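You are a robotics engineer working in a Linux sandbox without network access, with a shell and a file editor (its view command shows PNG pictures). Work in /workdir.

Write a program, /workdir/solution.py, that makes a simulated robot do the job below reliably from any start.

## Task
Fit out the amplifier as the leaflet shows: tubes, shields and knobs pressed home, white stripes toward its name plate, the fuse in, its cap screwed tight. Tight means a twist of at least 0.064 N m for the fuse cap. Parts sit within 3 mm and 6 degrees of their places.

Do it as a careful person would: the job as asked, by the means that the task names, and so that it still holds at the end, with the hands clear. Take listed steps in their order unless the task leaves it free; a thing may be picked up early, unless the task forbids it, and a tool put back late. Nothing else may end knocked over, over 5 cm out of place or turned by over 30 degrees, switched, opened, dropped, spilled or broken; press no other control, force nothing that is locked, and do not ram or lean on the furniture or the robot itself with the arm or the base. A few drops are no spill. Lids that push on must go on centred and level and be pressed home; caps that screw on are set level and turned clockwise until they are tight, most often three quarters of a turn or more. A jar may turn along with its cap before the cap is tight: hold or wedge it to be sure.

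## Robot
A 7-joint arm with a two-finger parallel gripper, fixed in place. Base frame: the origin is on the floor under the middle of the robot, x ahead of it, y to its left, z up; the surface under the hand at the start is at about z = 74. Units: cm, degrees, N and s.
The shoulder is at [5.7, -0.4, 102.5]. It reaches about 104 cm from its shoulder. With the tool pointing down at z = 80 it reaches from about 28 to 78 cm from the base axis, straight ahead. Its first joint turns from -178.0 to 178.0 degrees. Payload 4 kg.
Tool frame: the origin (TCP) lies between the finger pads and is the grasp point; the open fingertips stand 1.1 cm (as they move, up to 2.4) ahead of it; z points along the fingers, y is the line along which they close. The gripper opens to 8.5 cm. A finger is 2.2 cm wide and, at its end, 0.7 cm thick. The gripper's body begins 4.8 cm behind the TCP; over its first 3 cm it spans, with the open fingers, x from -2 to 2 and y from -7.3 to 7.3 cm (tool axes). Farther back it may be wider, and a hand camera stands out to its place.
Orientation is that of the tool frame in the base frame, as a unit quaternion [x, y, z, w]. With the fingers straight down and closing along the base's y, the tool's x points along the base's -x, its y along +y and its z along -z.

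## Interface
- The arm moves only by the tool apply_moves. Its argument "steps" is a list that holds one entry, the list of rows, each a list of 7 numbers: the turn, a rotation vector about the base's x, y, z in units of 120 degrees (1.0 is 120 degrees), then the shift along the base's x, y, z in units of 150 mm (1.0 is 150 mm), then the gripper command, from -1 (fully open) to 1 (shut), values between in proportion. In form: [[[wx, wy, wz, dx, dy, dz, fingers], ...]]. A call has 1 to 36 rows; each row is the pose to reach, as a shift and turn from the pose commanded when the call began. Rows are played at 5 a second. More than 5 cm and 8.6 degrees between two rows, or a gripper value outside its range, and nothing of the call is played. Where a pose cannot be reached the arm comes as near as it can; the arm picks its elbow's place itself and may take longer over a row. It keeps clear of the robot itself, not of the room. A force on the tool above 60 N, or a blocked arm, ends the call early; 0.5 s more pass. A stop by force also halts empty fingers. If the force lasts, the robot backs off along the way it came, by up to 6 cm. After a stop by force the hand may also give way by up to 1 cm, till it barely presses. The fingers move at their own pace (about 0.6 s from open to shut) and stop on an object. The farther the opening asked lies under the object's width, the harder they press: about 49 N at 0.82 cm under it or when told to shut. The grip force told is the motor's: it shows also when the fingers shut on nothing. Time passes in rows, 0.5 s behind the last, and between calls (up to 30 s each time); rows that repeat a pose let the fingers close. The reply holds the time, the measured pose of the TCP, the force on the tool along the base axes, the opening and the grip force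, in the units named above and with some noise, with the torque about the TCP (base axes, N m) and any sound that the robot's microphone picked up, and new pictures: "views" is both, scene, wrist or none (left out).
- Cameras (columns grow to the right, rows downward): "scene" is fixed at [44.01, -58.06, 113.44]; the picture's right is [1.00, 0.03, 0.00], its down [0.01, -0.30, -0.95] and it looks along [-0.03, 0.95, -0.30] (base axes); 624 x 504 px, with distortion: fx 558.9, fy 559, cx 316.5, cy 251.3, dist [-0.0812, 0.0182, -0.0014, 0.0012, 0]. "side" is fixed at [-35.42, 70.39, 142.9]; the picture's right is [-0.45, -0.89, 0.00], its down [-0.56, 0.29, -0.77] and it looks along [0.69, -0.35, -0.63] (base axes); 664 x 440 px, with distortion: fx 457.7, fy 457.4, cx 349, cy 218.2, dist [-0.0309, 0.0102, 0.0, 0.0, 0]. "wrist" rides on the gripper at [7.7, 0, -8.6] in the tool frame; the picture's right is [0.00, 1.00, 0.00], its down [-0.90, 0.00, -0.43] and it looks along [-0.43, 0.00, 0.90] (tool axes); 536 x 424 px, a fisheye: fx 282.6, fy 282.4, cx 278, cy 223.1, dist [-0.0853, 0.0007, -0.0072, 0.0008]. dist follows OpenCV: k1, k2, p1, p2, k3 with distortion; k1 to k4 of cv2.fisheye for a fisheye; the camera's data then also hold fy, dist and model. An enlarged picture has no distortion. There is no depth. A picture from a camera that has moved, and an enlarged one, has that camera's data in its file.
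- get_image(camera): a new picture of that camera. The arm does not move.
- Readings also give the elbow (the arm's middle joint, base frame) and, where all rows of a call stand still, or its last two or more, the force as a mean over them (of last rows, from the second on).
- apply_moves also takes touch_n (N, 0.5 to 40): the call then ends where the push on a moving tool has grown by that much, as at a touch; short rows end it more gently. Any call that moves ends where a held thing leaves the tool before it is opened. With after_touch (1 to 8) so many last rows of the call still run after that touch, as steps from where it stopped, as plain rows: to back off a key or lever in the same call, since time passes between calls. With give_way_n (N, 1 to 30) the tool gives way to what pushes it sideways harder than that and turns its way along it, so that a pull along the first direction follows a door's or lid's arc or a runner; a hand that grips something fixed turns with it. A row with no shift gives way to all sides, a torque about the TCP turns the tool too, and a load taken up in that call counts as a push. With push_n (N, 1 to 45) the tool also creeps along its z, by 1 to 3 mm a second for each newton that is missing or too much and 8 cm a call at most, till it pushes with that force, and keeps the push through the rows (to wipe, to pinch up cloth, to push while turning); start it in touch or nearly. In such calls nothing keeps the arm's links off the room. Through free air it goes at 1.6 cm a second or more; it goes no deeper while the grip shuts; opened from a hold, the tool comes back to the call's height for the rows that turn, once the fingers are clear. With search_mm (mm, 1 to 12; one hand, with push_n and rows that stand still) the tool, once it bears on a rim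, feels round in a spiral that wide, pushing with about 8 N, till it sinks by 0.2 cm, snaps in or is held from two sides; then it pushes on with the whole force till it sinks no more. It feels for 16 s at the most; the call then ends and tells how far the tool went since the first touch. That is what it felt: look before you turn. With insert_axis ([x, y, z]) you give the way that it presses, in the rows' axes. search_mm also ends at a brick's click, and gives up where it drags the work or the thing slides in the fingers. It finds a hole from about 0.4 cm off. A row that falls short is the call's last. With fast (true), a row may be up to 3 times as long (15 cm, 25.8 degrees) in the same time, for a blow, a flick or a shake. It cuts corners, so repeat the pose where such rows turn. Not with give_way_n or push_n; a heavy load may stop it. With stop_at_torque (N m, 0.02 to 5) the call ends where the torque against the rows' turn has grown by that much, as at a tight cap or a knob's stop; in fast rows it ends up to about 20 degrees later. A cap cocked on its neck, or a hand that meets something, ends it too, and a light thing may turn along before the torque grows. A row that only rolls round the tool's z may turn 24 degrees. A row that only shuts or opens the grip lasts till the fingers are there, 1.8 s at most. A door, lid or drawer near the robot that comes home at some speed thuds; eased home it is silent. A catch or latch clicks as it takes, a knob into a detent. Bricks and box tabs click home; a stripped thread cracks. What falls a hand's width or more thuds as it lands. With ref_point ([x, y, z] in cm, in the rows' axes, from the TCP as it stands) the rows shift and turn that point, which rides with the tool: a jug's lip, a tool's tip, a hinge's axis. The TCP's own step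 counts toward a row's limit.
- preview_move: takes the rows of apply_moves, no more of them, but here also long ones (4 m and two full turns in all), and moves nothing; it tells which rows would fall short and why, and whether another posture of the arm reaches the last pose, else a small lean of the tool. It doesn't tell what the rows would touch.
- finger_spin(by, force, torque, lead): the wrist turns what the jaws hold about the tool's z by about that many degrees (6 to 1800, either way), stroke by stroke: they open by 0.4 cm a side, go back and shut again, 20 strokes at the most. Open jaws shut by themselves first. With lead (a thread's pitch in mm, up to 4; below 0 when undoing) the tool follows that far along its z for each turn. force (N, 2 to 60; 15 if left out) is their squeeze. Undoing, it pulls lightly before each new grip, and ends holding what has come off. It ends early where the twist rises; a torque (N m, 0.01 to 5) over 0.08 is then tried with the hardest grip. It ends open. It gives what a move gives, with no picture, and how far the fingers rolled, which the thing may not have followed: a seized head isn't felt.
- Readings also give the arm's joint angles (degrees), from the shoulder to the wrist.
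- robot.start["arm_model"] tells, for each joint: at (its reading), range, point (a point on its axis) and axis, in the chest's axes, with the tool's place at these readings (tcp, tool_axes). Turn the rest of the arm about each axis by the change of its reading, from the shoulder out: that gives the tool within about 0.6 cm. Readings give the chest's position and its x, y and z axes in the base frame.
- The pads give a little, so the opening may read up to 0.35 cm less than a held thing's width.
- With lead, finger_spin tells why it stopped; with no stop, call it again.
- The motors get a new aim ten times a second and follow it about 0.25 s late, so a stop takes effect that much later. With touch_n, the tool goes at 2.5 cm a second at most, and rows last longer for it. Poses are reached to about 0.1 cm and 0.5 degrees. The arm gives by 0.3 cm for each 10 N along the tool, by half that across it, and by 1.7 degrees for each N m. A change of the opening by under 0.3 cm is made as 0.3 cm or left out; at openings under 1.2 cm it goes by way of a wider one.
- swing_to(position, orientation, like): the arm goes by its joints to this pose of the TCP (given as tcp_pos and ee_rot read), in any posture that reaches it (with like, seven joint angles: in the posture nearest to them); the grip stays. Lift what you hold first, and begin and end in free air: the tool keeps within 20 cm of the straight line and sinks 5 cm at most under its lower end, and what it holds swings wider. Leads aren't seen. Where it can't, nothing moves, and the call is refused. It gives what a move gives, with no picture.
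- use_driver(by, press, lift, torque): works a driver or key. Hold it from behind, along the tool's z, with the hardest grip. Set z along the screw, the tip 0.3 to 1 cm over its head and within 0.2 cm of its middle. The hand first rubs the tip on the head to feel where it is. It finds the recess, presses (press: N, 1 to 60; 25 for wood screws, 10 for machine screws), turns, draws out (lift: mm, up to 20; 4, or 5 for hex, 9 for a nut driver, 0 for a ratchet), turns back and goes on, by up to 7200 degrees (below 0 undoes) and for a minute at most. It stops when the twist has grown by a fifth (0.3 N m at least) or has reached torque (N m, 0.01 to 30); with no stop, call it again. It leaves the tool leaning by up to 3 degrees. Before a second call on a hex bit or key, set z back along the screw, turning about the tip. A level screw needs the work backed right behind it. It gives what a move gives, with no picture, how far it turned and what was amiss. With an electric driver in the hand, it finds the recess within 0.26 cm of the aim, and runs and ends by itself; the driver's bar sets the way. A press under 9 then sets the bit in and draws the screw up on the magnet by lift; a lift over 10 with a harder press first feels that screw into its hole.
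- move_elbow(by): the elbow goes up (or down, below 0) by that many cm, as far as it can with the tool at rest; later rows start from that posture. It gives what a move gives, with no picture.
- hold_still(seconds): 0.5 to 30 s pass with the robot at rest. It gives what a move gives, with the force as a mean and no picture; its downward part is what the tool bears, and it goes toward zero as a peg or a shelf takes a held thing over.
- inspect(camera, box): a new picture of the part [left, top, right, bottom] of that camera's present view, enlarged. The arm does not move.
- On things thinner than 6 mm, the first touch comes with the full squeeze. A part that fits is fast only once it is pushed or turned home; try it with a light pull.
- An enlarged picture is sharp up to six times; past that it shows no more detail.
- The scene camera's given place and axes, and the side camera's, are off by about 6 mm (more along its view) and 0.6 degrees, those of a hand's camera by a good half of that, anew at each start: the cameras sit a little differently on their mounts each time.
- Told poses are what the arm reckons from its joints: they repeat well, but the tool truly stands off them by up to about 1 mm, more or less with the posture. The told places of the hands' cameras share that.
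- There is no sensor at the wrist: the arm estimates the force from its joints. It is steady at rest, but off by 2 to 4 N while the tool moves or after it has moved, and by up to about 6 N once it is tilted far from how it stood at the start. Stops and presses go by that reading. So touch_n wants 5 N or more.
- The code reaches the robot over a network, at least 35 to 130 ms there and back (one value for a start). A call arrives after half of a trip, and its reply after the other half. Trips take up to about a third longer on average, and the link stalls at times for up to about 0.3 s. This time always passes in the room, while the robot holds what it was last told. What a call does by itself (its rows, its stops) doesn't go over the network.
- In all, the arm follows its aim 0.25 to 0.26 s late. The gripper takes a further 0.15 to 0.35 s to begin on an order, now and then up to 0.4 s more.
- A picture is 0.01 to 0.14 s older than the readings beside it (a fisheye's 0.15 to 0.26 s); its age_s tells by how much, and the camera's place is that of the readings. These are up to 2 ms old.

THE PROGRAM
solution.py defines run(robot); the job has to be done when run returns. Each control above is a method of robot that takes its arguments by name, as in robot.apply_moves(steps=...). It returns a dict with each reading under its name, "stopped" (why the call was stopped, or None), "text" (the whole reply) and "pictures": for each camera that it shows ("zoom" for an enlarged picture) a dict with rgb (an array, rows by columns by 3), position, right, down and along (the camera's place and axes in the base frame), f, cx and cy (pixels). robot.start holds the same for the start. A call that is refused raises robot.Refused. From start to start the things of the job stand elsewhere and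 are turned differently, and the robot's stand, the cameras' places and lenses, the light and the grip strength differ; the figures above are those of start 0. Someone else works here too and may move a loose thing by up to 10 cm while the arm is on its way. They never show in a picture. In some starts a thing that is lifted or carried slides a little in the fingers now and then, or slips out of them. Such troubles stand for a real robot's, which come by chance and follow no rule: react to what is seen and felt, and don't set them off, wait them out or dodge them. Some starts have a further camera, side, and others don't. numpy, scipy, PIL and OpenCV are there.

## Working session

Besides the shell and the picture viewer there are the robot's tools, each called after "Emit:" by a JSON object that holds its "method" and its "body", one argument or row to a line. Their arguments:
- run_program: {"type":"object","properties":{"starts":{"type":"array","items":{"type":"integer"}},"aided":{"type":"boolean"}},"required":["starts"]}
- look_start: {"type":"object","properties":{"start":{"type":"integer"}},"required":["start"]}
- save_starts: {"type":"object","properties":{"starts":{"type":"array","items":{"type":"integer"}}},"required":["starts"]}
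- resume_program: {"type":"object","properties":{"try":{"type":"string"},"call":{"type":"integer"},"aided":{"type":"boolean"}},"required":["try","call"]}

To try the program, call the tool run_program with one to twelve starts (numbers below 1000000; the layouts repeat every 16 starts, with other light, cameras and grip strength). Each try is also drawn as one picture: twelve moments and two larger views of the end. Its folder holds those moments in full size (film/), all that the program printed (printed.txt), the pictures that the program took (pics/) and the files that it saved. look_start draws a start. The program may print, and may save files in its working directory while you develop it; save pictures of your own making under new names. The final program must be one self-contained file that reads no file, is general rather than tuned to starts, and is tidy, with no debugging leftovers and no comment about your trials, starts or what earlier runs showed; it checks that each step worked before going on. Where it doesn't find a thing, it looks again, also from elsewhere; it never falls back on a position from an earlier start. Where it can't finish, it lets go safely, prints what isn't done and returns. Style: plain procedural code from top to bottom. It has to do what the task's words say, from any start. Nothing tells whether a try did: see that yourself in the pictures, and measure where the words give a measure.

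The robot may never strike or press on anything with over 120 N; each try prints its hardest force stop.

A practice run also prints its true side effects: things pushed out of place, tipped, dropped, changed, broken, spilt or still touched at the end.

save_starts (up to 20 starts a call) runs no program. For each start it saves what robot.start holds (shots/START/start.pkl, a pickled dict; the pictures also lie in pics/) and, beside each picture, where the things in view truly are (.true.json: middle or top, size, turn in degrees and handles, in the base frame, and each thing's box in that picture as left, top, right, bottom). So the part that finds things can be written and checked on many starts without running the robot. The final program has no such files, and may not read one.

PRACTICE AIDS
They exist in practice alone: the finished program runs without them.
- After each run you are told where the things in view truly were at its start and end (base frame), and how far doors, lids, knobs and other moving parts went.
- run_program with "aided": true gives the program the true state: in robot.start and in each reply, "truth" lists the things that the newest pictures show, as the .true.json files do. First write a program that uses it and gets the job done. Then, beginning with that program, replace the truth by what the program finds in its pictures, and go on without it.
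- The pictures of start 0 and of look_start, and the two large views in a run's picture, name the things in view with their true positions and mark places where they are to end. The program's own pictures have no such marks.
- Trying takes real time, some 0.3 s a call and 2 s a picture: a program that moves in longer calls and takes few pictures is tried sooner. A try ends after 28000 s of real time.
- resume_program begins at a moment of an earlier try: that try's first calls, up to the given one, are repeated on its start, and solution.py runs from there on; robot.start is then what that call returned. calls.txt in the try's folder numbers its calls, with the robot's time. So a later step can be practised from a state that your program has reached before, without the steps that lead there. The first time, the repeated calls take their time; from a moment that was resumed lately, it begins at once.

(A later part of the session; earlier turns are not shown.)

```bash
cd /workdir; cat src/55_amplifier.py src/65_stripes.py
```

```text
# ---------------------------------------------------------------- finding the amplifier

def socket_edges(eye):
    """The outer rims of the six sockets' tops, in the amplifier's frame."""
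    spokes = ring(np.arange(0, 360, 10))
    points = [spot + spokes * shape.radius for shape, spot in FITTINGS[:6]]
    return np.vstack(points), np.tile(np.cross(EZ, spokes), (6, 1))


def guess_amplifier(job, shot):
    """The likeliest poses of the amplifier in one wide picture, from the pattern of its sockets."""
    cell, count = 0.25, 400
    origin = shot.told[:3, 3] * [1, 1, 0] - cell * count / 2 * np.array([1, 1, 0])
    cells = origin + np.pad(grid(np.arange(count), np.arange(count)) * cell, ((0, 0), (0, 1)))
    to_camera = inverse(camera_pose(job, shot))
    roundness = {}
    for shape, spot in FITTINGS[0], FITTINGS[3]:
        total = 0
        for radius in shape.radius, shape.rims[:, 1].min():
            for spoke in ring(np.arange(0, 360, 30)):
                pixels, normals = drawn(shot, place(to_camera, cells + spoke * radius + spot[2] * EZ),
                                        to_camera[:3, :3] @ np.cross(EZ, spoke))
                total = total + edge_match(shot, pixels, normals, blur=0.7)
        roundness[shape.radius] = cv2.dilate(np.sqrt(np.maximum(total, 0)).reshape(count, count), np.ones((2, 2)))
    guesses = []
    for heading in range(0, 360, 3):
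        total = sum(np.roll(roundness[shape.radius], -np.round(place(turn(EZ, heading), spot)[:2] / cell).astype(int),
                            axis=(0, 1)) for shape, spot in FITTINGS[:6])
        guesses.append((total.max(), shift(cells[np.argmax(total)]) @ turn(EZ, heading)))
    return [frame for _, frame in sorted(guesses, key=lambda guess: -guess[0])[:4]]


def fit_amplifier(job, shots, frame, reaches, screens=()):
    """The amplifier's pose near the given one that suits the shots, and how well its sockets match there."""
    def placed(values):
        return frame @ twist([values[0], values[1], values[2], 0, 0, values[3]])

    outline = visible_outline(job, socket_edges, screens)
    frame = placed(fit_outline(shots, outline, lambda values: in_cameras(job, shots, placed(values)), [1, 1, 0.5, 3], reaches))
    matches = outline_matches(shots, outline, in_cameras(job, shots, frame))
    return frame, matches.sum() / max(len(matches), 100 * len(shots))


def calibrate(job, shots):
    """Fits how the hand camera truly sits, together with the amplifier's pose; tells how well the sockets match."""
    outline = visible_outline(job, socket_edges, [])
    sockets = BIG_SOCKETS + SMALL_SOCKETS
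    seen = []
    for shot, frame in zip(shots, in_cameras(job, shots, job.amp)):
        frame, _ = fit_amplifier(job, [shot], shift(best_slide(shot, outline, frame, 1.8)) @ job.amp, [0.2, 0.15, 0.1])
        seen.append(unit(place(in_cameras(job, [shot], frame)[0], sockets)))
    amp = pose(job.amp[:3, :3], job.amp[:3, 3] * [1, 1, 0])
    spread = np.array([0.4, 0.4, 0.5, 0.5, 0.5, 0.5, 1, 1, 0.03, 2])

    def placing(values):
        job.camera_error = twist(values[:6])
        job.amp = amp @ twist([values[6], values[7], values[8], 0, 0, values[9]])
        return in_cameras(job, shots, job.amp)

    def misfit(values):
        return np.append(800 * (unit(place(placing(values), sockets)) - seen), values / spread)

    rough = least_squares(misfit, np.zeros(10), loss="soft_l1").x
    values = fit_outline(shots, outline, placing, spread, [0.15, 0.1, 0.08, 0.06], rough)
    return min(outline_matches([shot], outline, [frame]).mean() for shot, frame in zip(shots, placing(values)))


def wide_views(job):
    """Wide pictures from where the hand stands, then from high above the table, all round the robot's front."""
    yield job.lens
    here = bearing(job.aim[:3, 3])
    for heading in sorted(range(-90, 91, 30), key=lambda heading: abs(heading - here)):
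        travel(job, aloft(job, heading) @ turn(EY, 20))
        rest(job)
        yield read_picture(job, job.robot.get_image(camera="wrist")["pictures"]["wrist"])


def find_amplifier(job):
    """Finds the amplifier by its sockets, and calibrates the hand camera on them."""
    for shot in wide_views(job):
        frame, match = max((fit_amplifier(job, [shot], guess, [0.6, 0.4, 0.3]) for guess in guess_amplifier(job, shot)),
                           key=lambda result: result[1])
        if match < 0.35:
            continue
        sockets = place(frame, [0, 2, 81.3])
        overview = look_at(job, sockets, 13, 36)
        frame, match = max((fit_amplifier(job, [overview], guess, [0.6, 0.4, 0.2]) for guess in guess_amplifier(job, overview)),
                           key=lambda result: result[1])
        if match < 0.45:
            continue
        unknown, job.amp, sockets = job.unexplored, frame, place(frame, [0, 2, 81.3])
        job.unexplored = [box(frame, (-80, 80), (20, 80), (0, 102)), box(frame, (-80, -19), (-40, 20), (0, 88)),
                          box(frame, (19, 80), (-40, 20), (0, 88))]
        outward = bearing(sockets - place(job.chest, job.arm["point"][1]))
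        side = 1 if job.reading["joint angles"][6] > 0 else -1
        shots = [overview]
        for heading, height, reach in ((125, 45, 25), (70, 75, 22), (0, 55, 26), (-70, 45, 23), (-125, 70, 30)):
            way = ring(outward + side * heading) + np.tan(np.radians(height)) * EZ
            shots.append(look_at(job, sockets, 9, reach, way, eagerness=4))
        if calibrate(job, shots) > 0.45:
            return
        job.amp, job.unexplored, job.camera_error = None, unknown, np.eye(4)
    raise Trouble("the amplifier was not found")


def align_amplifier(job, shots):
    """Refines the amplifier's turn about its sockets on the tops of the tube rack and the fuse block, far out on its board."""
    tops = [np.array([[left, front, top], [right, front, top], [right, back, top], [left, back, top]])
            for (left, right), (front, back), top in SURFACES[2:4]]
    edges = [np.vstack(column) for column in zip(*(polygon_outline(corners, 0.3) for corners in tops))]
    pivot = job.amp @ shift(2 * EY)

    def placed(values):
        return pivot @ turn(EZ, values[0]) @ shift(-2 * EY)

    job.amp = placed(fit_outline(shots, visible_outline(job, lambda eye: edges, []),
                                 lambda values: in_cameras(job, shots, placed(values)), [0.5], [0.4, 0.3, 0.2, 0.15]))


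def find_polygon(job, shots, corners, xs, ys, headings):
    """The pose, among these places in the amplifier's frame, of a thing with this rim; None if it is not there."""
    points, directions = polygon_outline(corners, 3.0)
    choices = grid(xs, ys, headings)
    frames = job.amp @ shift(choices * [1, 1, 0]) @ turn(EZ, choices[:, 2])
    total = np.zeros(len(frames))
    for shot in shots:
        for batch in np.array_split(np.arange(len(frames)), 40):
            seen = inverse(camera_pose(job, shot)) @ frames[batch]
            pixels, normals = drawn(shot, place(seen, points), directions @ np.swapaxes(seen[:, :3, :3], 1, 2))
            total[batch] += edge_match(shot, pixels, normals, blur=shot.focus[0] / 110).sum(axis=1)
    outline = visible_outline(job, lambda eye: polygon_outline(corners, 1.0), [])
    fits = []
    for frame in frames[np.argsort(-total)[:6]]:
        def placed(values):
            return frame @ twist([values[0], values[1], 0, 0, 0, values[2]])

        frame = placed(fit_outline(shots, outline, lambda values: in_cameras(job, shots, placed(values)),
                                   [1, 1, 3], [0.8, 0.6, 0.3]))
        matches = outline_matches(shots, outline, in_cameras(job, shots, frame))
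        fits.append((matches.sum() / max(len(matches), 80), frame))
    match, frame = max(fits, key=lambda fit: fit[0])
    return frame if match > 0.4 else None


# ---------------------------------------------------------------- stripes

SPINS = np.arange(0, 360, 2)


def stripe_contrast(job, shot, shape, frame, screens):
    """For each spin of the part: how much whiter the shot is on its stripe than beside it, and how well that shows."""
    stripe = shape.stripe
    lines = stripe.points + np.multiply.outer([-0.85, -0.25, 0.25, 0.85], stripe.width * EX)[:, None]
    points = place(turn(EZ, SPINS), lines.reshape(-1, 3)).reshape(-1, 3)
    normals = place(turn(EZ, SPINS), np.tile(stripe.normals, (4, 1))).reshape(-1, 3)
    seen = inverse(camera_pose(job, shot)) @ frame
    eye = inverse(seen)[:3, 3]
    weight = np.maximum(np.sum(normals * unit(eye - points), axis=1) - 0.2, 0)
    weight *= in_view(job, shot, place(frame, points), screens) & ~self_hidden(shape, points, eye)
    white = np.log(sample(shot.rgb.min(axis=2), project(shot, place(seen, points))) + 15)
    weight, white = weight.reshape(len(SPINS), 4, -1).min(axis=1), white.reshape(len(SPINS), 4, -1)
    contrast = white[:, 1:3].min(axis=1) - white[:, ::3].max(axis=1)
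    return np.sum(weight * contrast, axis=1), weight.sum(axis=1)


def find_stripe(job, shots, part, screens):
    """Spins the part's pose to where the shots show its stripe, or else to the middle of the side that they don't show."""
    shape = SHAPES[part.kind]
    contrast, weight = np.sum([stripe_contrast(job, shot, shape, part.pose, screens) for shot in shots], axis=0)
    contrast = ndimage.gaussian_filter1d(contrast / (weight + 0.5), 1, mode="wrap")
    hidden = -ndimage.gaussian_filter1d(weight, 20, mode="wrap")
    seen = contrast.max() > 0.3
    log(job, "stripe", np.round([contrast.max(), np.max(contrast[np.abs(wrapped(SPINS - SPINS[np.argmax(contrast)])) > 25]), weight[np.argmax(contrast)]], 2))
    part.shape = SimpleNamespace(**{**vars(shape), "stripe_seen": seen})
    part.pose = part.pose @ turn(EZ, SPINS[np.argmax(contrast if seen else hidden)])
    if seen:
        part.pose, _ = fit_part(job, shots, part.shape, part.pose, screens, [0.1, 0.08, 0.06], (0.1, 0.1, 0.1, 2, 2, 5))


def stood_straight(job, shot, shape, frame):
    """The pose of a standing part set plumb, and spun to the middle line of the stripe on its top if it has one there."""
    frame = shift(middle(shape, frame) - shape.length / 2 * EZ) @ turn(EZ, bearing(frame[:3, 0]))
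    if not shape.stripe_seen or shape.stripe.normals[-1, 2] < 0.9:
        return frame
    across, along = np.linspace(-0.3, 0.3, 61), np.linspace(-0.88, -0.2, 25)
    spots = place(inverse(camera_pose(job, shot)) @ frame, grid(across, along, [shape.length]))
    white = sample(shot.rgb.min(axis=2), project(shot, spots)).reshape(len(across), -1)
    weight = np.clip((white - white.min(axis=0)) / (np.ptp(white, axis=0) + 1) - 0.35, 1e-6, 0.3)
    slope = np.polyfit(along, across @ weight / weight.sum(axis=0), 1)[0]
    return frame @ turn(EZ, -np.degrees(np.arctan(slope)) if abs(slope) < 0.18 else 0)
```

```bash
cd /workdir; cat src/60_parts.py
```

```text
# ---------------------------------------------------------------- finding the parts

def middle(shape, frame):
    return place(frame, shape.length / 2 * EZ)


def tilt(frame):
    return angle(frame[..., :3, 2], EZ)


def colour_map(shot, colour):
    """From -1 to 1 for each pixel: how well it shows that colour."""
    if colour not in shot.fields:
        red, green, blue = np.moveaxis(cv2.GaussianBlur(shot.rgb, (0, 0), 1.0) + 3, 2, 0)
        brightest = np.maximum(np.maximum(red, green), blue)
        level = np.median(brightest)
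        shot.fields[colour] = np.clip({
            "black": lambda: (0.62 - brightest / level) / 0.15,
            "metal": lambda: np.minimum(brightest / level - 0.4, blue / brightest - 0.45) / 0.15,
            "red": lambda: (0.47 - green / red) / 0.12,
            "yellow": lambda: np.minimum(0.45 - blue / green, green / red - 0.5) / 0.1,
        }[colour](), -1, 1).astype(np.float32)
    return shot.fields[colour]


def painted_spots(shape, eye):
    """For each painted piece that the eye sees: its colour and points on it."""
    spokes = ring(np.arange(0, 360, 30))
    for (foot, head, lower, upper), colour in shape.paint:
        share = np.array([0.2, 0.5, 0.8])[:, None, None]
        points = spokes * (lower + share * (upper - lower)) + (foot + share * (head - foot)) * EZ
        facing = np.sum(unit(spokes * (head - foot) + (lower - upper) * EZ) * unit(eye - points), axis=-1)
        if np.any(facing > 0.3):
            yield colour, points[facing > 0.3]


def part_outline(job, shape, screens):
    return visible_outline(job, lambda eye: round_outline(shape, eye, min(0.25, shape.radius / 4)), screens)


def part_match(job, shots, shape, frame, screens):
    """From about 0 to 1: how well the shots show such a part at this pose, by its edges and its colours."""
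    frames = in_cameras(job, shots, frame)
    edges = outline_matches(shots, part_outline(job, shape, screens), frames)
    colours = [np.ones(1)]
    for shot, seen in zip(shots, frames):
        for colour, points in painted_spots(shape, inverse(seen)[:3, 3]):
            points = points[in_view(job, shot, place(frame, points), screens)]
            colours.append(sample(colour_map(shot, colour), project(shot, place(seen, points))))
    return edges.sum() / (len(edges) + 8) - 0.2 * (1 - np.concatenate(colours).mean())


def fit_part(job, shots, shape, frame, screens, reaches, spread=(0.5, 0.5, 0.5, 10, 10, 10), axes=np.eye(4)):
    """The part's pose near the given one that suits the shots best, and its match.

    spread tells how far it may have shifted along, and turned about, these axes through its middle.
    """
    pivot = pose(axes[:3, :3], middle(shape, frame))
    local = inverse(pivot) @ frame
    values = fit_outline(shots, part_outline(job, shape, screens),
                         lambda values: in_cameras(job, shots, pivot @ twist(values) @ local), spread, reaches)
    frame = pivot @ twist(values) @ local
    return frame, part_match(job, shots, shape, frame, screens)


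def refit(job, shot, shape, frames, screens, spread, axes=np.eye(4), margin=0.2):
    """The part's pose and match in one shot: near the first of these poses, unless another suits better by the margin."""
    seen = inverse(camera_pose(job, shot)) @ frames
    points, directions = part_outline(job, shape, screens)(shot, seen[0])
    if len(points) < 5:
        return frames[0], 0.0
    pixels, normals = drawn(shot, place(seen, points[::2]), directions[::2] @ np.swapaxes(seen[:, :3, :3], 1, 2))
    rough = edge_match(shot, pixels, normals, round(0.06 * shot.focus[0] / seen[0, 2, 3])).mean(axis=1)
    best = fit_part(job, [shot], shape, frames[0], screens, [0.3, 0.2, 0.1, 0.06], spread, axes)
    least = best[1] + margin
    for _ in range(3 if least < 0.6 else 0):
        frame = frames[np.argmax(rough)]
        rough[(distance(frames, frame) < 0.35) & (angle(frames[:, :3, 2], frame[:3, 2]) < 9)] = -1
        frame, match = fit_part(job, [shot], shape, frame, screens, [0.15, 0.1, 0.08, 0.06], spread, axes)
        if match > least:
            best, least = (frame, match), match
    return best


def resting_turns(shape):
    """Ways in which the part may be turned where it rests, with its middle at the origin."""
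    tilts = [30, 60, 90, 105, 125, 150] if shape.length < 3 * shape.radius else [76, 90, 104]
    ways = grid(tilts, np.linspace(0, 360, int(5 * shape.length) + 8, endpoint=False))
    ways = np.vstack([ways, grid([0] if shape.holes else [0, 180], [0])])
    return turn(EZ, ways[:, 1]) @ turn(EY, ways[:, 0]) @ shift(-shape.length / 2 * EZ)


def rough_poses(job, shots, shape, spots):
    """For each way of resting, the spot of a small patch where the part suits the shots best: (match, pose)."""
    keel = np.array([[max(lower, upper), 0, height] for foot, head, lower, upper in shape.hull
                     for height in np.linspace(foot, head, int((head - foot) / 1.5) + 2)])
    views = [(shot, inverse(camera_pose(job, shot))) for shot in shots]
    for frame in resting_turns(shape):
        underside = spots[:, None] + place(frame, keel)
        middles = spots + np.max(surface_height(job, underside) - underside[..., 2], axis=1)[:, None] * EZ
        centre = np.median(middles, axis=0)
        matches = 0
        for shot, to_camera in views:
            seen = to_camera @ shift(centre) @ frame
            eye = inverse(seen)[:3, 3]
            points, directions = round_outline(shape, eye, 0.22 * np.sqrt(shape.length * shape.radius))
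            pixels, normals = drawn(shot, place(seen, points), directions @ seen[:3, :3].T)
            slides = (project(shot, place(to_camera, middles)) - project(shot, place(to_camera, centre)))[:, None]
            blur = round(0.15 * shot.focus[0] / place(to_camera, spots[0])[2])
            matches = matches + blur / 2 * edge_match(shot, pixels + slides, normals, blur).mean(axis=1)
            colours = [sample(colour_map(shot, colour), project(shot, place(seen, points[::2])) + slides)
                       for colour, points in painted_spots(shape, eye)]
            matches -= 0.2 * (1 - np.hstack(colours).mean(axis=1)) if colours else 0
        yield matches.max(), shift(middles[np.argmax(matches)]) @ frame


def overlap(shape, frame, things):
    """How deep the part's core reaches into the things."""
    axis = place(frame, np.outer(np.linspace(0.6, shape.length - 0.6, 9), EZ))
    return 0.5 * min(shape.radius, 1.0) - clearance(things, axis[None])[0]


def sightings(job, shots, kinds, point, span, without=()):
    """Fitted poses of such parts within span of the point, clear of all that is known: (match, kind, pose), best first."""
    things = obstacles(job, without)
    found = []
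    for kind in sorted(set(kinds)):
        shape = SHAPES[kind]
        spots = np.pad(grid(*[np.arange(-6, 6.1, 0.25)] * 2), ((0, 0), (0, 1)))
        spots = point + spots[np.linalg.norm(spots, axis=1) < span + 0.42 * shape.length]
        spots[:, 2] = surface_height(job, spots)
        spots = spots[clearance(things, (spots + EZ)[:, None]) > 0.4]
        tried = []
        for _, frame in sorted(rough_poses(job, shots, shape, spots), key=lambda guess: -guess[0]) if len(spots) else ():
            if len(tried) < 5 and all(angle(frame[:3, 2], other[:3, 2]) > 25 or distance(frame, other) > 2 for other in tried):
                tried.append(frame)
                frame, match = fit_part(job, shots, shape, frame, things, [0.5, 0.4, 0.3, 0.2, 0.12, 0.08])
                if overlap(shape, frame, things) < 0:
                    found.append((match, kind, frame))
    return sorted(found, key=lambda sighting: (0.2 - sighting[0]) * SHAPES[sighting[1]].length ** 0.6)


def oddness(job, shot, spots, things):
    """How little the surfaces at these spots look bare in the shot, from 0 to 1; -1 where it does not show them."""
    to_camera = inverse(camera_pose(job, shot))
    brightness = np.log(cv2.GaussianBlur(shot.rgb, (0, 0), 1.2).sum(axis=2) + 30)
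    contrast = cv2.morphologyEx(brightness, cv2.MORPH_GRADIENT, np.ones((5, 5)))
    odd = np.maximum(np.clip((contrast - 0.12) / 0.15, 0, 1), np.clip(colour_map(shot, "black"), 0, 1) / 4)
    shown = in_view(job, shot, spots + 0.1 * EZ, things, border=8)
    return np.where(shown, sample(odd, project(shot, place(to_camera, spots))), -1)


def odd_places(job, shots, low, high, highest):
    """Places of an area (in the amplifier's frame) where the shots show something unexplained, the oddest first."""
    xs, ys = np.arange(low[0], high[0], 0.3), np.arange(low[1], high[1], 0.3)
    spots = place(job.amp, grid(xs, ys, [0]))
    spots[:, 2] = surface_height(job, spots)
    levels = spots[:, 2].reshape(len(xs), len(ys))
    plain = (ndimage.morphological_gradient(levels, 3) == 0) & (levels < highest)
    for hole in place(job.amp, BIG_HOLES + SMALL_HOLES + FUSE_HOLES):
        plain &= np.linalg.norm(spots - hole, axis=1).reshape(levels.shape) > 1.3
    things = [(frame, half + 0.15 * is_round, is_round) for frame, half, is_round in obstacles(job)]
    total, weight = np.zeros(levels.shape), np.zeros(levels.shape)
    for shot in shots:
        odd = oddness(job, shot, spots, things).reshape(levels.shape)
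        steepness = unit(shot.told[:3, 3] - spots)[:, 2].reshape(levels.shape) ** 20
        trust = ndimage.binary_erosion(odd >= 0) * plain * steepness
        total, weight = total + trust * odd, weight + trust
    density = (ndimage.gaussian_filter(total / (weight + 1e-6), 2.5)
               / (0.3 + 0.7 * ndimage.gaussian_filter(1.0 * (weight > 1e-6), 2.5)))
    peaks = np.flatnonzero((density == ndimage.maximum_filter(density, 9)) & (density > 0.12))
    return [(density.flat[peak], spots[peak] + EZ) for peak in peaks[np.argsort(-density.flat[peaks])]]


def in_hole(job, shape, hole):
    return job.amp @ shift(np.array(hole) - shape.sink * EZ)


def standing_sightings(job, shots, kinds, point=None):
    """Fitted poses of such parts in the holes made for them (near the point, if given), the best first.

    Only slanting views count: from straight above, an empty hole looks too much like a part's top.
    """
    things = obstacles(job)
    found = []
    for kind in sorted(set(kinds)):
        shape = SHAPES[kind]
        for frame in (in_hole(job, shape, hole) for hole in shape.holes):
            if point is not None and np.linalg.norm((frame[:3, 3] - point)[:2]) > 3:
                continue
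            slanting = [shot for shot in shots if angle((shot.told - frame)[:3, 3], EZ) > 12
                        and in_view(job, shot, place(frame, np.outer([shape.sink + 0.3, shape.length], EZ)), things).all()]
            fits = [fit_part(job, [shot], shape, frame, things, [0.25, 0.15, 0.1], (0.1, 0.1, 0.03, 0.7, 0.7, 1))
                    for shot in slanting]
            if fits:
                found.append((np.mean([match for _, match in fits]), kind, frame))
    return sorted(found, key=lambda sighting: -sighting[0])


def missing_kinds(job):
    """The kinds of parts that the job needs and whose places are not known."""
    missing = [kind for kind, _ in STEPS]
    for part in job.parts:
        missing.remove(part.kind)
    return missing


def loose_parts(job, kind):
    return [part for part in job.parts if part.kind == kind and not part.fitted]


def known_parts(job):
    return [thing for part in job.parts for thing in hull_drums(part.shape, part.pose)]


def accept(job, found, then=SURE_MATCH):
    """Takes sure sightings of missing parts into the list of parts; after the first, those that match better than then."""
    least = SURE_MATCH
    for match, kind, frame in found:
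        if match > least and kind in missing_kinds(job) and overlap(SHAPES[kind], frame, known_parts(job)) < 0:
            job.parts.append(SimpleNamespace(kind=kind, shape=SHAPES[kind], pose=frame, fitted=False, tries=0))
            least = then
            log(job, "found", kind, round(match, 2), where(job, job.parts[-1]))


def survey(job, low, high):
    """Pictures from above of an area of the amplifier's frame, lane by lane, as far as the arm reaches."""
    xs, ys = (np.linspace(start, end, 2 * int(np.ceil((end - start) / 23)) + 1)[1::2] for start, end in zip(low, high))
    shots = []
    for lane, y in enumerate(ys):
        for x in xs[::-1 if lane % 2 else 1]:
            with suppress(Trouble):
                shots.append(look_at(job, place(job.amp, [x, y, 76]), 16, 37, eagerness=2))
    return shots


def identify_parts(job, shots, low, high, highest):
    """Finds missing parts in an area that the shots show: in their holes, then by close looks at all that is odd."""
    accept(job, standing_sightings(job, shots, missing_kinds(job)))
    visited = []
    for least in (0.55, 0.4, 0.25):
        places = [spot for density, spot in odd_places(job, shots, low, high, highest) if density > least][:20]
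        if least < 0.5:
            places[:0] = [place(job.amp, hole) + EZ for kind in missing_kinds(job) for hole in SHAPES[kind].holes
                          if np.all((low < np.array(hole[:2])) & (high > np.array(hole[:2])))]
        while places and missing_kinds(job):
            spot = places.pop(int(np.argmin(np.linalg.norm(places - job.aim[:3, 3], axis=1))) if least > 0.5 else 0)
            if (clearance(known_parts(job), spot[None, None])[0] < 0.9
                    or any(np.linalg.norm(spot - other) < 1.5 for other in visited)):
                continue
            visited.append(spot)
            with suppress(Trouble):
                close = [look_at(job, spot, 7.5, 25)]
                close.append(look_at(job, spot, 7.5, 25, earlier=close))
                accept(job, standing_sightings(job, close, missing_kinds(job), spot))
                accept(job, sightings(job, close, missing_kinds(job), spot, 1.6), then=CLEAR_MATCH)
        if not missing_kinds(job):
            break


def take_stock(job):
    """Surveys the table: the leaflet and the basket, which the hand has to keep clear of, and all the parts."""
    shots = survey(job, *WORK_AREA)
    align_amplifier(job, shots)
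    amp = job.amp
    back = [look_at(job, place(amp, [x, 28, 86]), 24, 42, amp[:3, :3] @ [0, -0.6, 1]) for x in (-8, 14)]
    leaflet = find_polygon(job, back + shots[-4:-1], LEAFLET_FACE, np.arange(-30, 30), np.arange(15, 34, 0.7), np.arange(-24, 25, 2))
    side = [look_at(job, place(amp, [52, 18, 80]), 24, 42)]
    basket = find_polygon(job, side + shots[4:7], BASKET_RIM, np.arange(44, 66, 0.8), np.arange(5, 32, 0.8), np.arange(-90, 90, 3))
    job.bystanders = []
    job.bystanders += [box(amp, (-40, 40), (20, 80), (0, 101))] if leaflet is None else [
        box(leaflet @ shift(LEAFLET_FACE[0] * EZ) @ turn(EX, -30), (-21, 21), (0, 9), (-0.3, 30.1))]
    job.bystanders += [box(amp, (38, 80), (2, 60), (0, 86))] if basket is None else [
        box(basket, (-12.6, 12.6), (-15.6, 15.6), (0, 83)), box(basket, (-10, 10), (-12, 12), (0, 86))]
    job.unexplored = [box(amp, (-80, 80), (-40, 40), (0, 82))]
    identify_parts(job, shots, *WORK_AREA, highest=78)
    job.unexplored = []


def search(job):
    """Seeks the missing parts: round where one was lost, then all over the work area, then beyond it."""
    low, high = np.array(WORK_AREA)
    areas = [(low, high), (low - 14, high + (14, 4))]
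    if job.lost_near is not None:
        spot = place(inverse(job.amp), job.lost_near)[:2]
        areas.insert(0, (spot - 11.4, spot + 11.4))
    set_fingers(job, FULL_OPENING)
    job.unexplored = [box(job.amp, (-80, 80), (-40, 40), (0, 82))]
    for area in areas:
        if missing_kinds(job):
            identify_parts(job, survey(job, *area), *area, highest=82)
    job.unexplored, job.lost_near = [], None
```

```bash
cd /workdir; cat src/70_planning.py src/80_handling.py
```

```text
# ---------------------------------------------------------------- choosing grasps

ROLLS = np.arange(0, 360, 15)


def side_grips(shape, pitches, pitch_cost=0.0):
    """Sound ways to hold the part by its sides: the tool's poses in the part's frame, their costs, the width held.

    A pitch is the angle between the hand and the part's axis; 0 takes it from above.
    """
    low, high = shape.grip
    heights = np.linspace(low + 0.2, high - 0.1, 7)
    choices = grid(pitches, heights, [0.3, 0.6, 1.1], [0, 180])
    tools = (shift(choices[:, 1:2] * EZ) @ turn(EY, choices[:, 0]) @ FINGERS_DOWN @ turn(EZ, choices[:, 3])
             @ shift((choices[:, 2:3] - fingertip_reach(shape.width)) * EZ))
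    line = np.outer(np.linspace(low, high, 60), EZ)
    x, _, z = np.moveaxis(place(inverse(tools), line) - fingertip_reach(shape.width) * EZ, -1, 0)
    contact = ((np.abs(x) < 1.05) & (z < -0.05) & (z > -3.7)).mean(axis=1) * (high - low)
    points, margins = hand_points(shape.width)
    room = np.minimum(clearance(hull_drums(shape, np.eye(4)), place(tools, points), margins - 0.1 * (margins == 0.1)),
                      clearance(hand_boxes(shape.width)[:4], place(inverse(tools), hull_points(shape))))
    cost = 3 / (contact + 0.01) + 0.5 / choices[:, 2] * np.sin(np.radians(choices[:, 0])) ** 2 + pitch_cost * choices[:, 0]
    sound = (room > -0.07) & (contact > 0.65)
    return tools[sound], cost[sound], shape.width


def pinch_grips(shape, pitches):
    """Ways to pinch a thin part that lies flat with the corners of the fingertips, in the same form."""
    choices = grid(pitches, shape.length - np.array([0.3, 0.5]), [0, 180])
    tools = (shift(choices[:, 1:2] * EZ - 0.25 * shape.radius * EX) @ turn(EY, choices[:, 0]) @ shift(1.1 * EX)
             @ FINGERS_DOWN @ turn(EZ, choices[:, 2]) @ shift(-fingertip_reach(shape.width) * EZ))
    return tools, choices[:, 1], shape.width


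def lies_thin(part):
    return part.shape.radius < 0.5 and tilt(part.pose) > 60


def end_grips(shape):
    """Ways to hold a short part by its two ends, in the same form."""
    choices = grid([0.1, 0.5], [0, 180])
    tools = (shift(shape.length / 2 * EZ) @ turn(EY, -90) @ turn(EZ, 90 + choices[:, 1])
             @ shift((choices[:, :1] - fingertip_reach(shape.length)) * EZ))
    return tools, 4 - 2 * choices[:, 0], shape.length


def pose_costs(job, tools, width, opening, things, care):
    """What it costs to have the hand at each of these poses, shut to the width and open; infinite where it can't be."""
    flat = tools.reshape(-1, 4, 4)
    cost, room = np.full(len(flat), np.inf), np.zeros(len(flat))
    left = np.flatnonzero((flat[:, 2, 2] < -0.3) & (np.abs(flat[:, 2, 1]) < 0.55))
    for tool in job.refused:
        left = left[(distance(flat[left], tool) > 3) | (np.sum(flat[left, :3, :3] * tool[:3, :3], axis=(1, 2)) < 2.85)]
    corners, (points, margins) = fingertips(width), hand_points(opening)
    margins = np.append(np.zeros(len(corners)), margins - (1 - care) * np.minimum(margins, 0.7))
    points = np.vstack([corners, points])
    for chosen in (slice(len(corners)), slice(None, None, 9), slice(None)):
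        room[left] = clearance(things, place(flat[left], points[chosen]), margins[chosen], cap=1.2)
        left = left[room[left] > 0.14]
    if len(left):
        strain = np.maximum(*(postures(job, shift(rise * EZ) @ flat[left])[1] for rise in (0, 4.5)))
        cost[left] = strain + 0.5 / room[left] + (angle(flat[left, :3, 2], -EZ) / 50) ** 2 + 4 * np.abs(flat[left, 2, 1])
    return cost.reshape(tools.shape[:-2])


def moves(job, part, grips, goals, spin_cost):
    """For each goal (cost, pose) that the part can be brought to, spun about its axis, the cheapest move; best first."""
    kinds, kind_cost, width = grips
    things = obstacles(job, [part])
    level = bearing(part.pose[2]) if tilt(part.pose) % 172 > 8 else 0
    grasps = turn(EZ, ROLLS)[None] @ kinds[:, None]
    spins = (ROLLS[None] - ROLLS[:, None] - level) % 360
    found = []
    for tightness, gap, care in ((0, 1.1, 1.0), (1.5, 0.55, 1.0), (5, 0.55, 0.3)):
        if found and found[0].cost < tightness + 7:
            break
        taking = pose_costs(job, part.pose @ turn(EZ, level) @ grasps, width, width + gap, things, care)
        usable = np.isfinite(taking).any(axis=1)
        taking = (taking + kind_cost[:, None] + tightness)[usable]
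        for goal_cost, goal in goals if usable.any() else ():
            leaving = pose_costs(job, goal @ grasps[usable], width, width + gap, things, care)
            total = goal_cost + taking[:, :, None] + leaving[:, None] + spin_cost(spins)
            kind, first, last = np.unravel_index(np.argmin(total), total.shape)
            if np.isfinite(total.min()):
                found.append(SimpleNamespace(cost=total.min(), grasp=turn(EZ, level) @ grasps[usable][kind, first], width=width,
                                             opening=width + gap, goal=goal @ turn(EZ, spins[first, last])))
        found.sort(key=lambda move: move.cost)
    return found


def free_poses(job, part, stances, count):
    """Some poses for the part on level, free places that are handy for the arm: (cost, pose).

    A stance is the part's pose over a spot whose x axis points at the robot.
    """
    shape, shoulder = part.shape, place(job.chest, job.arm["point"][1])
    spots = place(job.amp, grid(np.arange(-46, 47, 1.5), np.arange(-12, 19, 1.5), [0]))
    spots[:, 2] = surface_height(job, spots)
    spots = spots[spots[:, 2] < BLOCK_TOP]
    frames = ((shift(spots) @ turn(EZ, bearing(shoulder - spots)))[:, None] @ stances).reshape(-1, 4, 4)
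    spots = np.repeat(spots, len(stances), axis=0)
    axis = place(frames, np.outer(np.linspace(0.3, shape.length - 0.3, 5), EZ))
    around = axis[:, :, None] + (shape.radius + 0.8) * ring(np.arange(0, 360, 45))
    level = np.all(surface_height(job, around) == spots[:, 2, None, None], axis=(1, 2))
    others = [(frame, half, is_round) for frame, half, is_round in obstacles(job, [part])
              if is_round or frame[2, 3] + half[2] > RACK_TOP + 1]
    free = clearance(others, axis, cap=9.0) - shape.radius
    cost = (6 / np.maximum(free, 0.1) + ((np.hypot(*(spots - shoulder)[:, :2].T) - 48) / 12) ** 2
            + distance(frames, part.pose) / 50)
    found = []
    for index in np.flatnonzero(level & (free > 1.2))[np.argsort(cost[level & (free > 1.2)])]:
        if len(found) < count and all(distance(frames[index], frame) + angle(frames[index, :3, 2], frame[:3, 2]) / 8 > 7
                                      for _, frame in found):
            found.append((cost[index], frames[index]))
    return found


def stands(job, part):
    """Upright poses to set the part down in: free holes for a part on pins, else free spots (cost, pose)."""
    if not part.shape.holes:
        return free_poses(job, part, np.eye(4)[None], 5)
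    others = [other.pose for other in job.parts if other is not part]
    frames = [in_hole(job, part.shape, hole) for hole in part.shape.holes]
    return [(np.hypot(*frame[:2, 3]) / 20, frame) for frame in frames if all(distance(frame, other) > 2.5 for other in others)]


def beds(job, part):
    """Lying poses on free spots, with the part's head to the robot's side (cost, pose)."""
    shape = part.shape
    stances = shift(shape.radius * EZ) @ turn(EZ, [-80, -40, 40, 80]) @ turn(EY, 90) @ shift(-shape.length / 2 * EZ)
    return free_poses(job, part, stances, 8)


def any_spin(spins):
    return 0 * spins


def stripe_in_line(spins):
    return np.where(spins == 0, 0, np.inf)


def stripe_to_front(spins):
    return np.abs(wrapped(spins)) / 120


def moves_home(job, part, home):
    """Ways to take the part, from above if it stands upright, and bring it to its place."""
    if lies_thin(part):
        grips = pinch_grips(part.shape, [35, 40, 45])
    else:
        grips = side_grips(part.shape, [0] if part.kind == "fuse cap" else [0, 8, 16], pitch_cost=0.25)
    return moves(job, part, grips, [(0, home)], stripe_in_line if part.shape.stripe else any_spin)


def moves_upright(job, part, home):
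    """Ways to set the part down on its foot, somewhere else; a thin one goes straight to its place."""
    if lies_thin(part):
        return [] if home is None else moves_home(job, part, home)
    slant = tilt(part.pose)
    grips = side_grips(part.shape, [0, 8, 15, 30, 45] if slant < 60 else [35, 45, 55, 63, 70])
    goals = [(cost, goal) for cost, goal in stands(job, part) if slant > 8 or distance(goal, part.pose) > 3]
    return moves(job, part, grips, goals, stripe_to_front if part.shape.stripe else any_spin) if slant < 135 else []


def moves_to_bed(job, part):
    """Ways to lay the part down on a free place."""
    shape, goals = part.shape, beds(job, part)
    grips = pinch_grips(shape, [88]) if lies_thin(part) else side_grips(shape, [45, 60, 75, 90, 105, 120, 135])
    found = moves(job, part, grips, goals, any_spin)
    if shape.length < FULL_OPENING - 1.5 and not shape.holes and abs(tilt(part.pose) - 90) < 20:
        found += moves(job, part, end_grips(shape), goals, any_spin)
    return sorted(found, key=lambda move: move.cost)


def plan_move(job, part, home=None):
    """The part's next move, or None: home if it stands upright, else onto its foot, else to lie where it can be stood up."""
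    if home is not None and tilt(part.pose) < 8 and (part.shape.stripe_seen or not part.shape.stripe):
        for move in moves_home(job, part, home):
            return move
    upright = moves_upright(job, part, home)
    if upright and upright[0].cost < 12.5:
        return upright[0]
    was = part.pose
    for move in moves_to_bed(job, part)[:5]:
        part.pose = move.goal
        following = moves_upright(job, part, home)
        part.pose = was
        if following and (not upright or max(move.cost, following[0].cost) + 3 < upright[0].cost):
            return move
    return upright[0] if upright else None


# ---------------------------------------------------------------- handling a part

def picture_size(shape):
    return max(shape.length / 2, shape.radius) + 1.3


def look_at_part(job, part, side, earlier=()):
    return look_at(job, middle(part.shape, part.pose), picture_size(part.shape) + 0.7, 17 + part.shape.length / 2,
                   side, earlier, [part], eagerness=2)


def stripe_side(part, heading=0):
    """The way to look at an upright part's stripe from."""
    return EZ + 0.65 * part.pose[:3, :3] @ ring(heading - 90)


def locate(job, part):
    """Measures the part's pose from two sides, and finds its stripe."""
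    shape, screens = SHAPES[part.kind], obstacles(job, [part])
    set_fingers(job, FULL_OPENING)
    for _ in range(2):
        if tilt(part.pose) > 8:
            sides = [EZ + 0.5 * part.pose[:3, 2], EZ - 0.5 * part.pose[:3, 2]]
        else:
            sides = [stripe_side(part, -35), stripe_side(part, 35)] if shape.holes and shape.stripe else [EZ, EZ]
        shots, point = [], middle(shape, part.pose)
        for side in sides:
            shots.append(look_at_part(job, part, side, shots))
        frame, match = fit_part(job, shots, shape, part.pose, screens, [0.3, 0.2, 0.12, 0.08])
        log(job, "located", part.kind, round(match, 2), np.round(distance(frame, part.pose), 2))
        for other_match, _, other in sightings(job, shots, [part.kind], point, 1.0, [part])[:1]:
            if other_match > match + 0.03:
                log(job, "better", round(other_match, 2), np.round(distance(frame, other), 2), np.round(angle(frame[:3, 2], other[:3, 2])))
                frame, match = other, other_match
        if part.kind == "shield":
            flipped = frame @ shift(shape.length * EZ) @ turn(EX, 180)
            frame, match = max((fit_part(job, shots, shape, way, screens, [0.2, 0.12, 0.08]) for way in (frame, flipped)),
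                               key=lambda fit: fit[1])
        if match < SURE_MATCH:
            lose(job, part, point, f"the {part.kind} is not where it was")
        part.pose = frame
        if np.linalg.norm(middle(shape, frame) - point) < 1.5:
            break
    if shape.stripe:
        find_stripe(job, shots, part, screens)
        while tilt(part.pose) < 8 and not part.shape.stripe_seen and len(shots) < 4:
            shots.append(look_at_part(job, part, stripe_side(part), shots))
            find_stripe(job, shots, part, screens)
    if tilt(part.pose) < 8:
        part.pose = stood_straight(job, shots[0], part.shape, part.pose)
    log(job, where(job, part))
    record(job, shots, part.pose, part)


def over(part, tool, opening):
    """The tool's pose lifted, in the plane of its pads, till the fingertips are a little higher than the part."""
    rise = place(part.pose, hull_points(part.shape))[:, 2].max() + 0.8 - place(tool, fingertips(opening))[:, 2].min()
    way = EZ - tool[2, 1] * tool[:3, 1]
    return shift(rise * way / way[2]) @ tool


def take(job, part, move):
    """Grips the part as planned, after a last look at it from just above, and lifts it."""
    shape = part.shape
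    set_fingers(job, move.opening)
    travel(job, over(part, part.pose @ move.grasp, move.opening))
    shot = snap(job, middle(shape, part.pose), picture_size(shape))
    slides = np.vstack([[0, 0, 0], grid(*[np.arange(-0.6, 0.61, 0.1)] * 2, [0])])
    frame, match = refit(job, shot, shape, shift(slides) @ part.pose, obstacles(job, [part]), (0.15, 0.15, 0.02, 0.3, 0.3, 3))
    log(job, "last look", round(match, 2), np.round((frame - part.pose)[:3, 3], 2), np.round(turn_between(part.pose, frame), 1))
    if match < FAINT_MATCH:
        raise Trouble(f"the {part.kind} does not show under the hand")
    part.pose = stood_straight(job, shot, shape, frame) if tilt(frame) < 8 else frame
    record(job, shot, part.pose, part)
    tool = part.pose @ move.grasp
    if not glide(job, over(part, tool, move.opening), tool, step=0.6, touch_n=12):
        state(job, "met")
        job.refused.append(tool)
        raise Trouble(f"the hand met something on its way down to the {part.kind}")
    if lies_thin(part):
        glide(job, shift(-0.6 * EZ) @ tool, step=0.07, touch_n=6)
        state(job, "felt down")
    rest(job)
    job.in_hand = shift(place(inverse(tool_pose(job)), tool[:3, 3]) * [1, 0, 1]) @ inverse(move.grasp)
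    set_fingers(job, 0)
    rest(job)
    log(job, "shut", job.reading["finger_gap"], job.reading["grasp_force"], job.reading["wrist_force"], np.round((tool_pose(job) - tool)[:3, 3], 2))
    if not move.width - 0.45 < job.reading["finger_gap"] < max(move.width, 2 * shape.radius) + 0.25:
        job.refused.append(tool)
        set_fingers(job, move.opening)
        raise Trouble(f"the fingers missed the {part.kind}")
    job.held = part
    glide(job, shift((shape.sink + 1.5) * EZ) @ tool, step=0.8)
    measure_held(job)


def fit_held(job, shot, shape, in_hand):
    """The held part's pose and match in the shot. It slides most easily along the fingers; other slips are tried last."""
    tool, slides = shot_tool(shot), np.arange(-1.2, 2.41, 0.15)
    for slips, margin in ((grid([0], slides, [0]), 0.07), (grid(np.arange(-0.9, 0.91, 0.15), slides, np.arange(-24, 25, 6)), 0.2)):
        slips = np.vstack([[0, 0, 0], slips])
        frames = tool @ shift(slips[:, :2] @ [EX, EZ]) @ turn(EY, slips[:, 2]) @ in_hand
        frame, match = refit(job, shot, shape, frames, [], (0.04, 0.03, 0.1, 0.7, 1.2, 0.7), tool, margin)
        if match > 0.33:
            break
    return frame, match


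def measure_held(job):
    """Measures how the part sits in the hand, also if it has slid; tells whether it was seen there."""
    shape = job.held.shape
    shot = snap(job, middle(shape, tool_pose(job) @ job.in_hand), picture_size(shape) + 0.3)
    tool = shot_tool(shot)
    frame, match = fit_held(job, shot, shape, job.in_hand)
    record(job, shot, frame)
    log(job, "held", round(match, 2), "foot", np.round((inverse(tool) @ frame - job.in_hand)[:3, 3], 2), "turn", np.round(turn_between(job.in_hand, inverse(tool) @ frame), 1))
    if match > FAINT_MATCH:
        job.in_hand = inverse(tool) @ frame
    return match > FAINT_MATCH


def holding_at(job, goal, height=0.0):
    """The tool's pose that has the held part this high above the goal."""
    return shift(height * EZ) @ goal @ inverse(job.in_hand)


def height_over(job, goal):
    return (tool_pose(job) @ job.in_hand - goal)[2, 3]


def lower(job, goal, depth):
    """Takes the held part over the goal and lowers it there, the last depth of the way into a hole or over a fitting.

    Tells whether it got there.
    """
    travel(job, holding_at(job, goal, depth + 1.8))
    measure_held(job)
    points, _ = hand_points(job.reading["finger_gap"])
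    if clearance(obstacles(job), place(holding_at(job, goal), points)[None])[0] < -0.1:
        raise Trouble(f"the {job.held.kind} has slid too far in the fingers")
    glide(job, holding_at(job, goal, depth + 1.0), holding_at(job, goal, depth + 0.35), step=0.5)
    glide(job, holding_at(job, goal, -0.3), step=0.1 if depth < 3 else 0.15, touch_n=6)
    state(job, "touch")
    for options in ({}, {"search_mm": 5}) if depth else ():
        if height_over(job, goal) > DOWN:
            push(job, 8, 8, **options)
            state(job, f"nudged {options}")
            push(job, 2, 4)
    if height_over(job, goal) > DOWN:
        measure_held(job)
    return height_over(job, goal) < DOWN


def let_go(job, opening):
    """Opens the fingers and lifts them off the part."""
    part, job.held = job.held, None
    part.pose = tool_pose(job) @ job.in_hand
    set_fingers(job, opening)
    glide(job, over(part, job.aim, opening), step=1.0)


def put_down(job, goal, opening):
    """Sets the held part down on a free place or in a hole made for it."""
    part = job.held
    depth = part.shape.sink if tilt(goal) < 8 else 0
    if not lower(job, goal, depth):
        job.refused.append(holding_at(job, goal))
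        glide(job, holding_at(job, goal, depth + 2), step=0.5)
        raise Trouble(f"the {part.kind} did not get down to its place")
    let_go(job, opening)
    if tilt(goal) < 8:
        part.pose = shift((part.pose - goal)[:3, 3] * [1, 1, 0] * (depth == 0)) @ goal


def relocate(job, part):
    """Takes the part to a free place, upright if it can; tells whether there was a way."""
    locate(job, part)
    move = plan_move(job, part)
    if move:
        take(job, part, move)
        put_down(job, move.goal, move.opening)
    return move is not None


def set_aside(job):
    """Sets the held part down, however it sits in the hand; where no free place suits, straight down."""
    part, width = job.held, job.reading["finger_gap"]
    goals = np.array([goal @ spin for _, goal in stands(job, part) + beds(job, part) for spin in turn(EZ, ROLLS)])
    cost = pose_costs(job, goals @ inverse(job.in_hand), width, width + 0.6, obstacles(job), 0.3) + tilt(goals) / 20
    if np.isfinite(cost.min()):
        put_down(job, goals[np.argmin(cost)], width + 0.6)
    else:
        glide(job, shift((TABLE_TOP - job.aim[2, 3]) * EZ) @ job.aim, step=0.4, touch_n=6)
        let_go(job, width + 0.6)


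def recover(job):
    """Gets the hand empty and clear after a step has failed."""
    play(job, np.array([job.aim] * 4))
    if job.held:
        set_aside(job)
    elif job.aim[2, 3] < 92:
        glide(job, shift(4 * EZ) @ job.aim, step=1.0)


def tidy_up(job):
    """After a setback: frees the hand, and seeks a part that has gone astray, since it may lie in the way."""
    if job.troubled:
        recover(job)
    if job.lost_near is not None:
        search(job)
```

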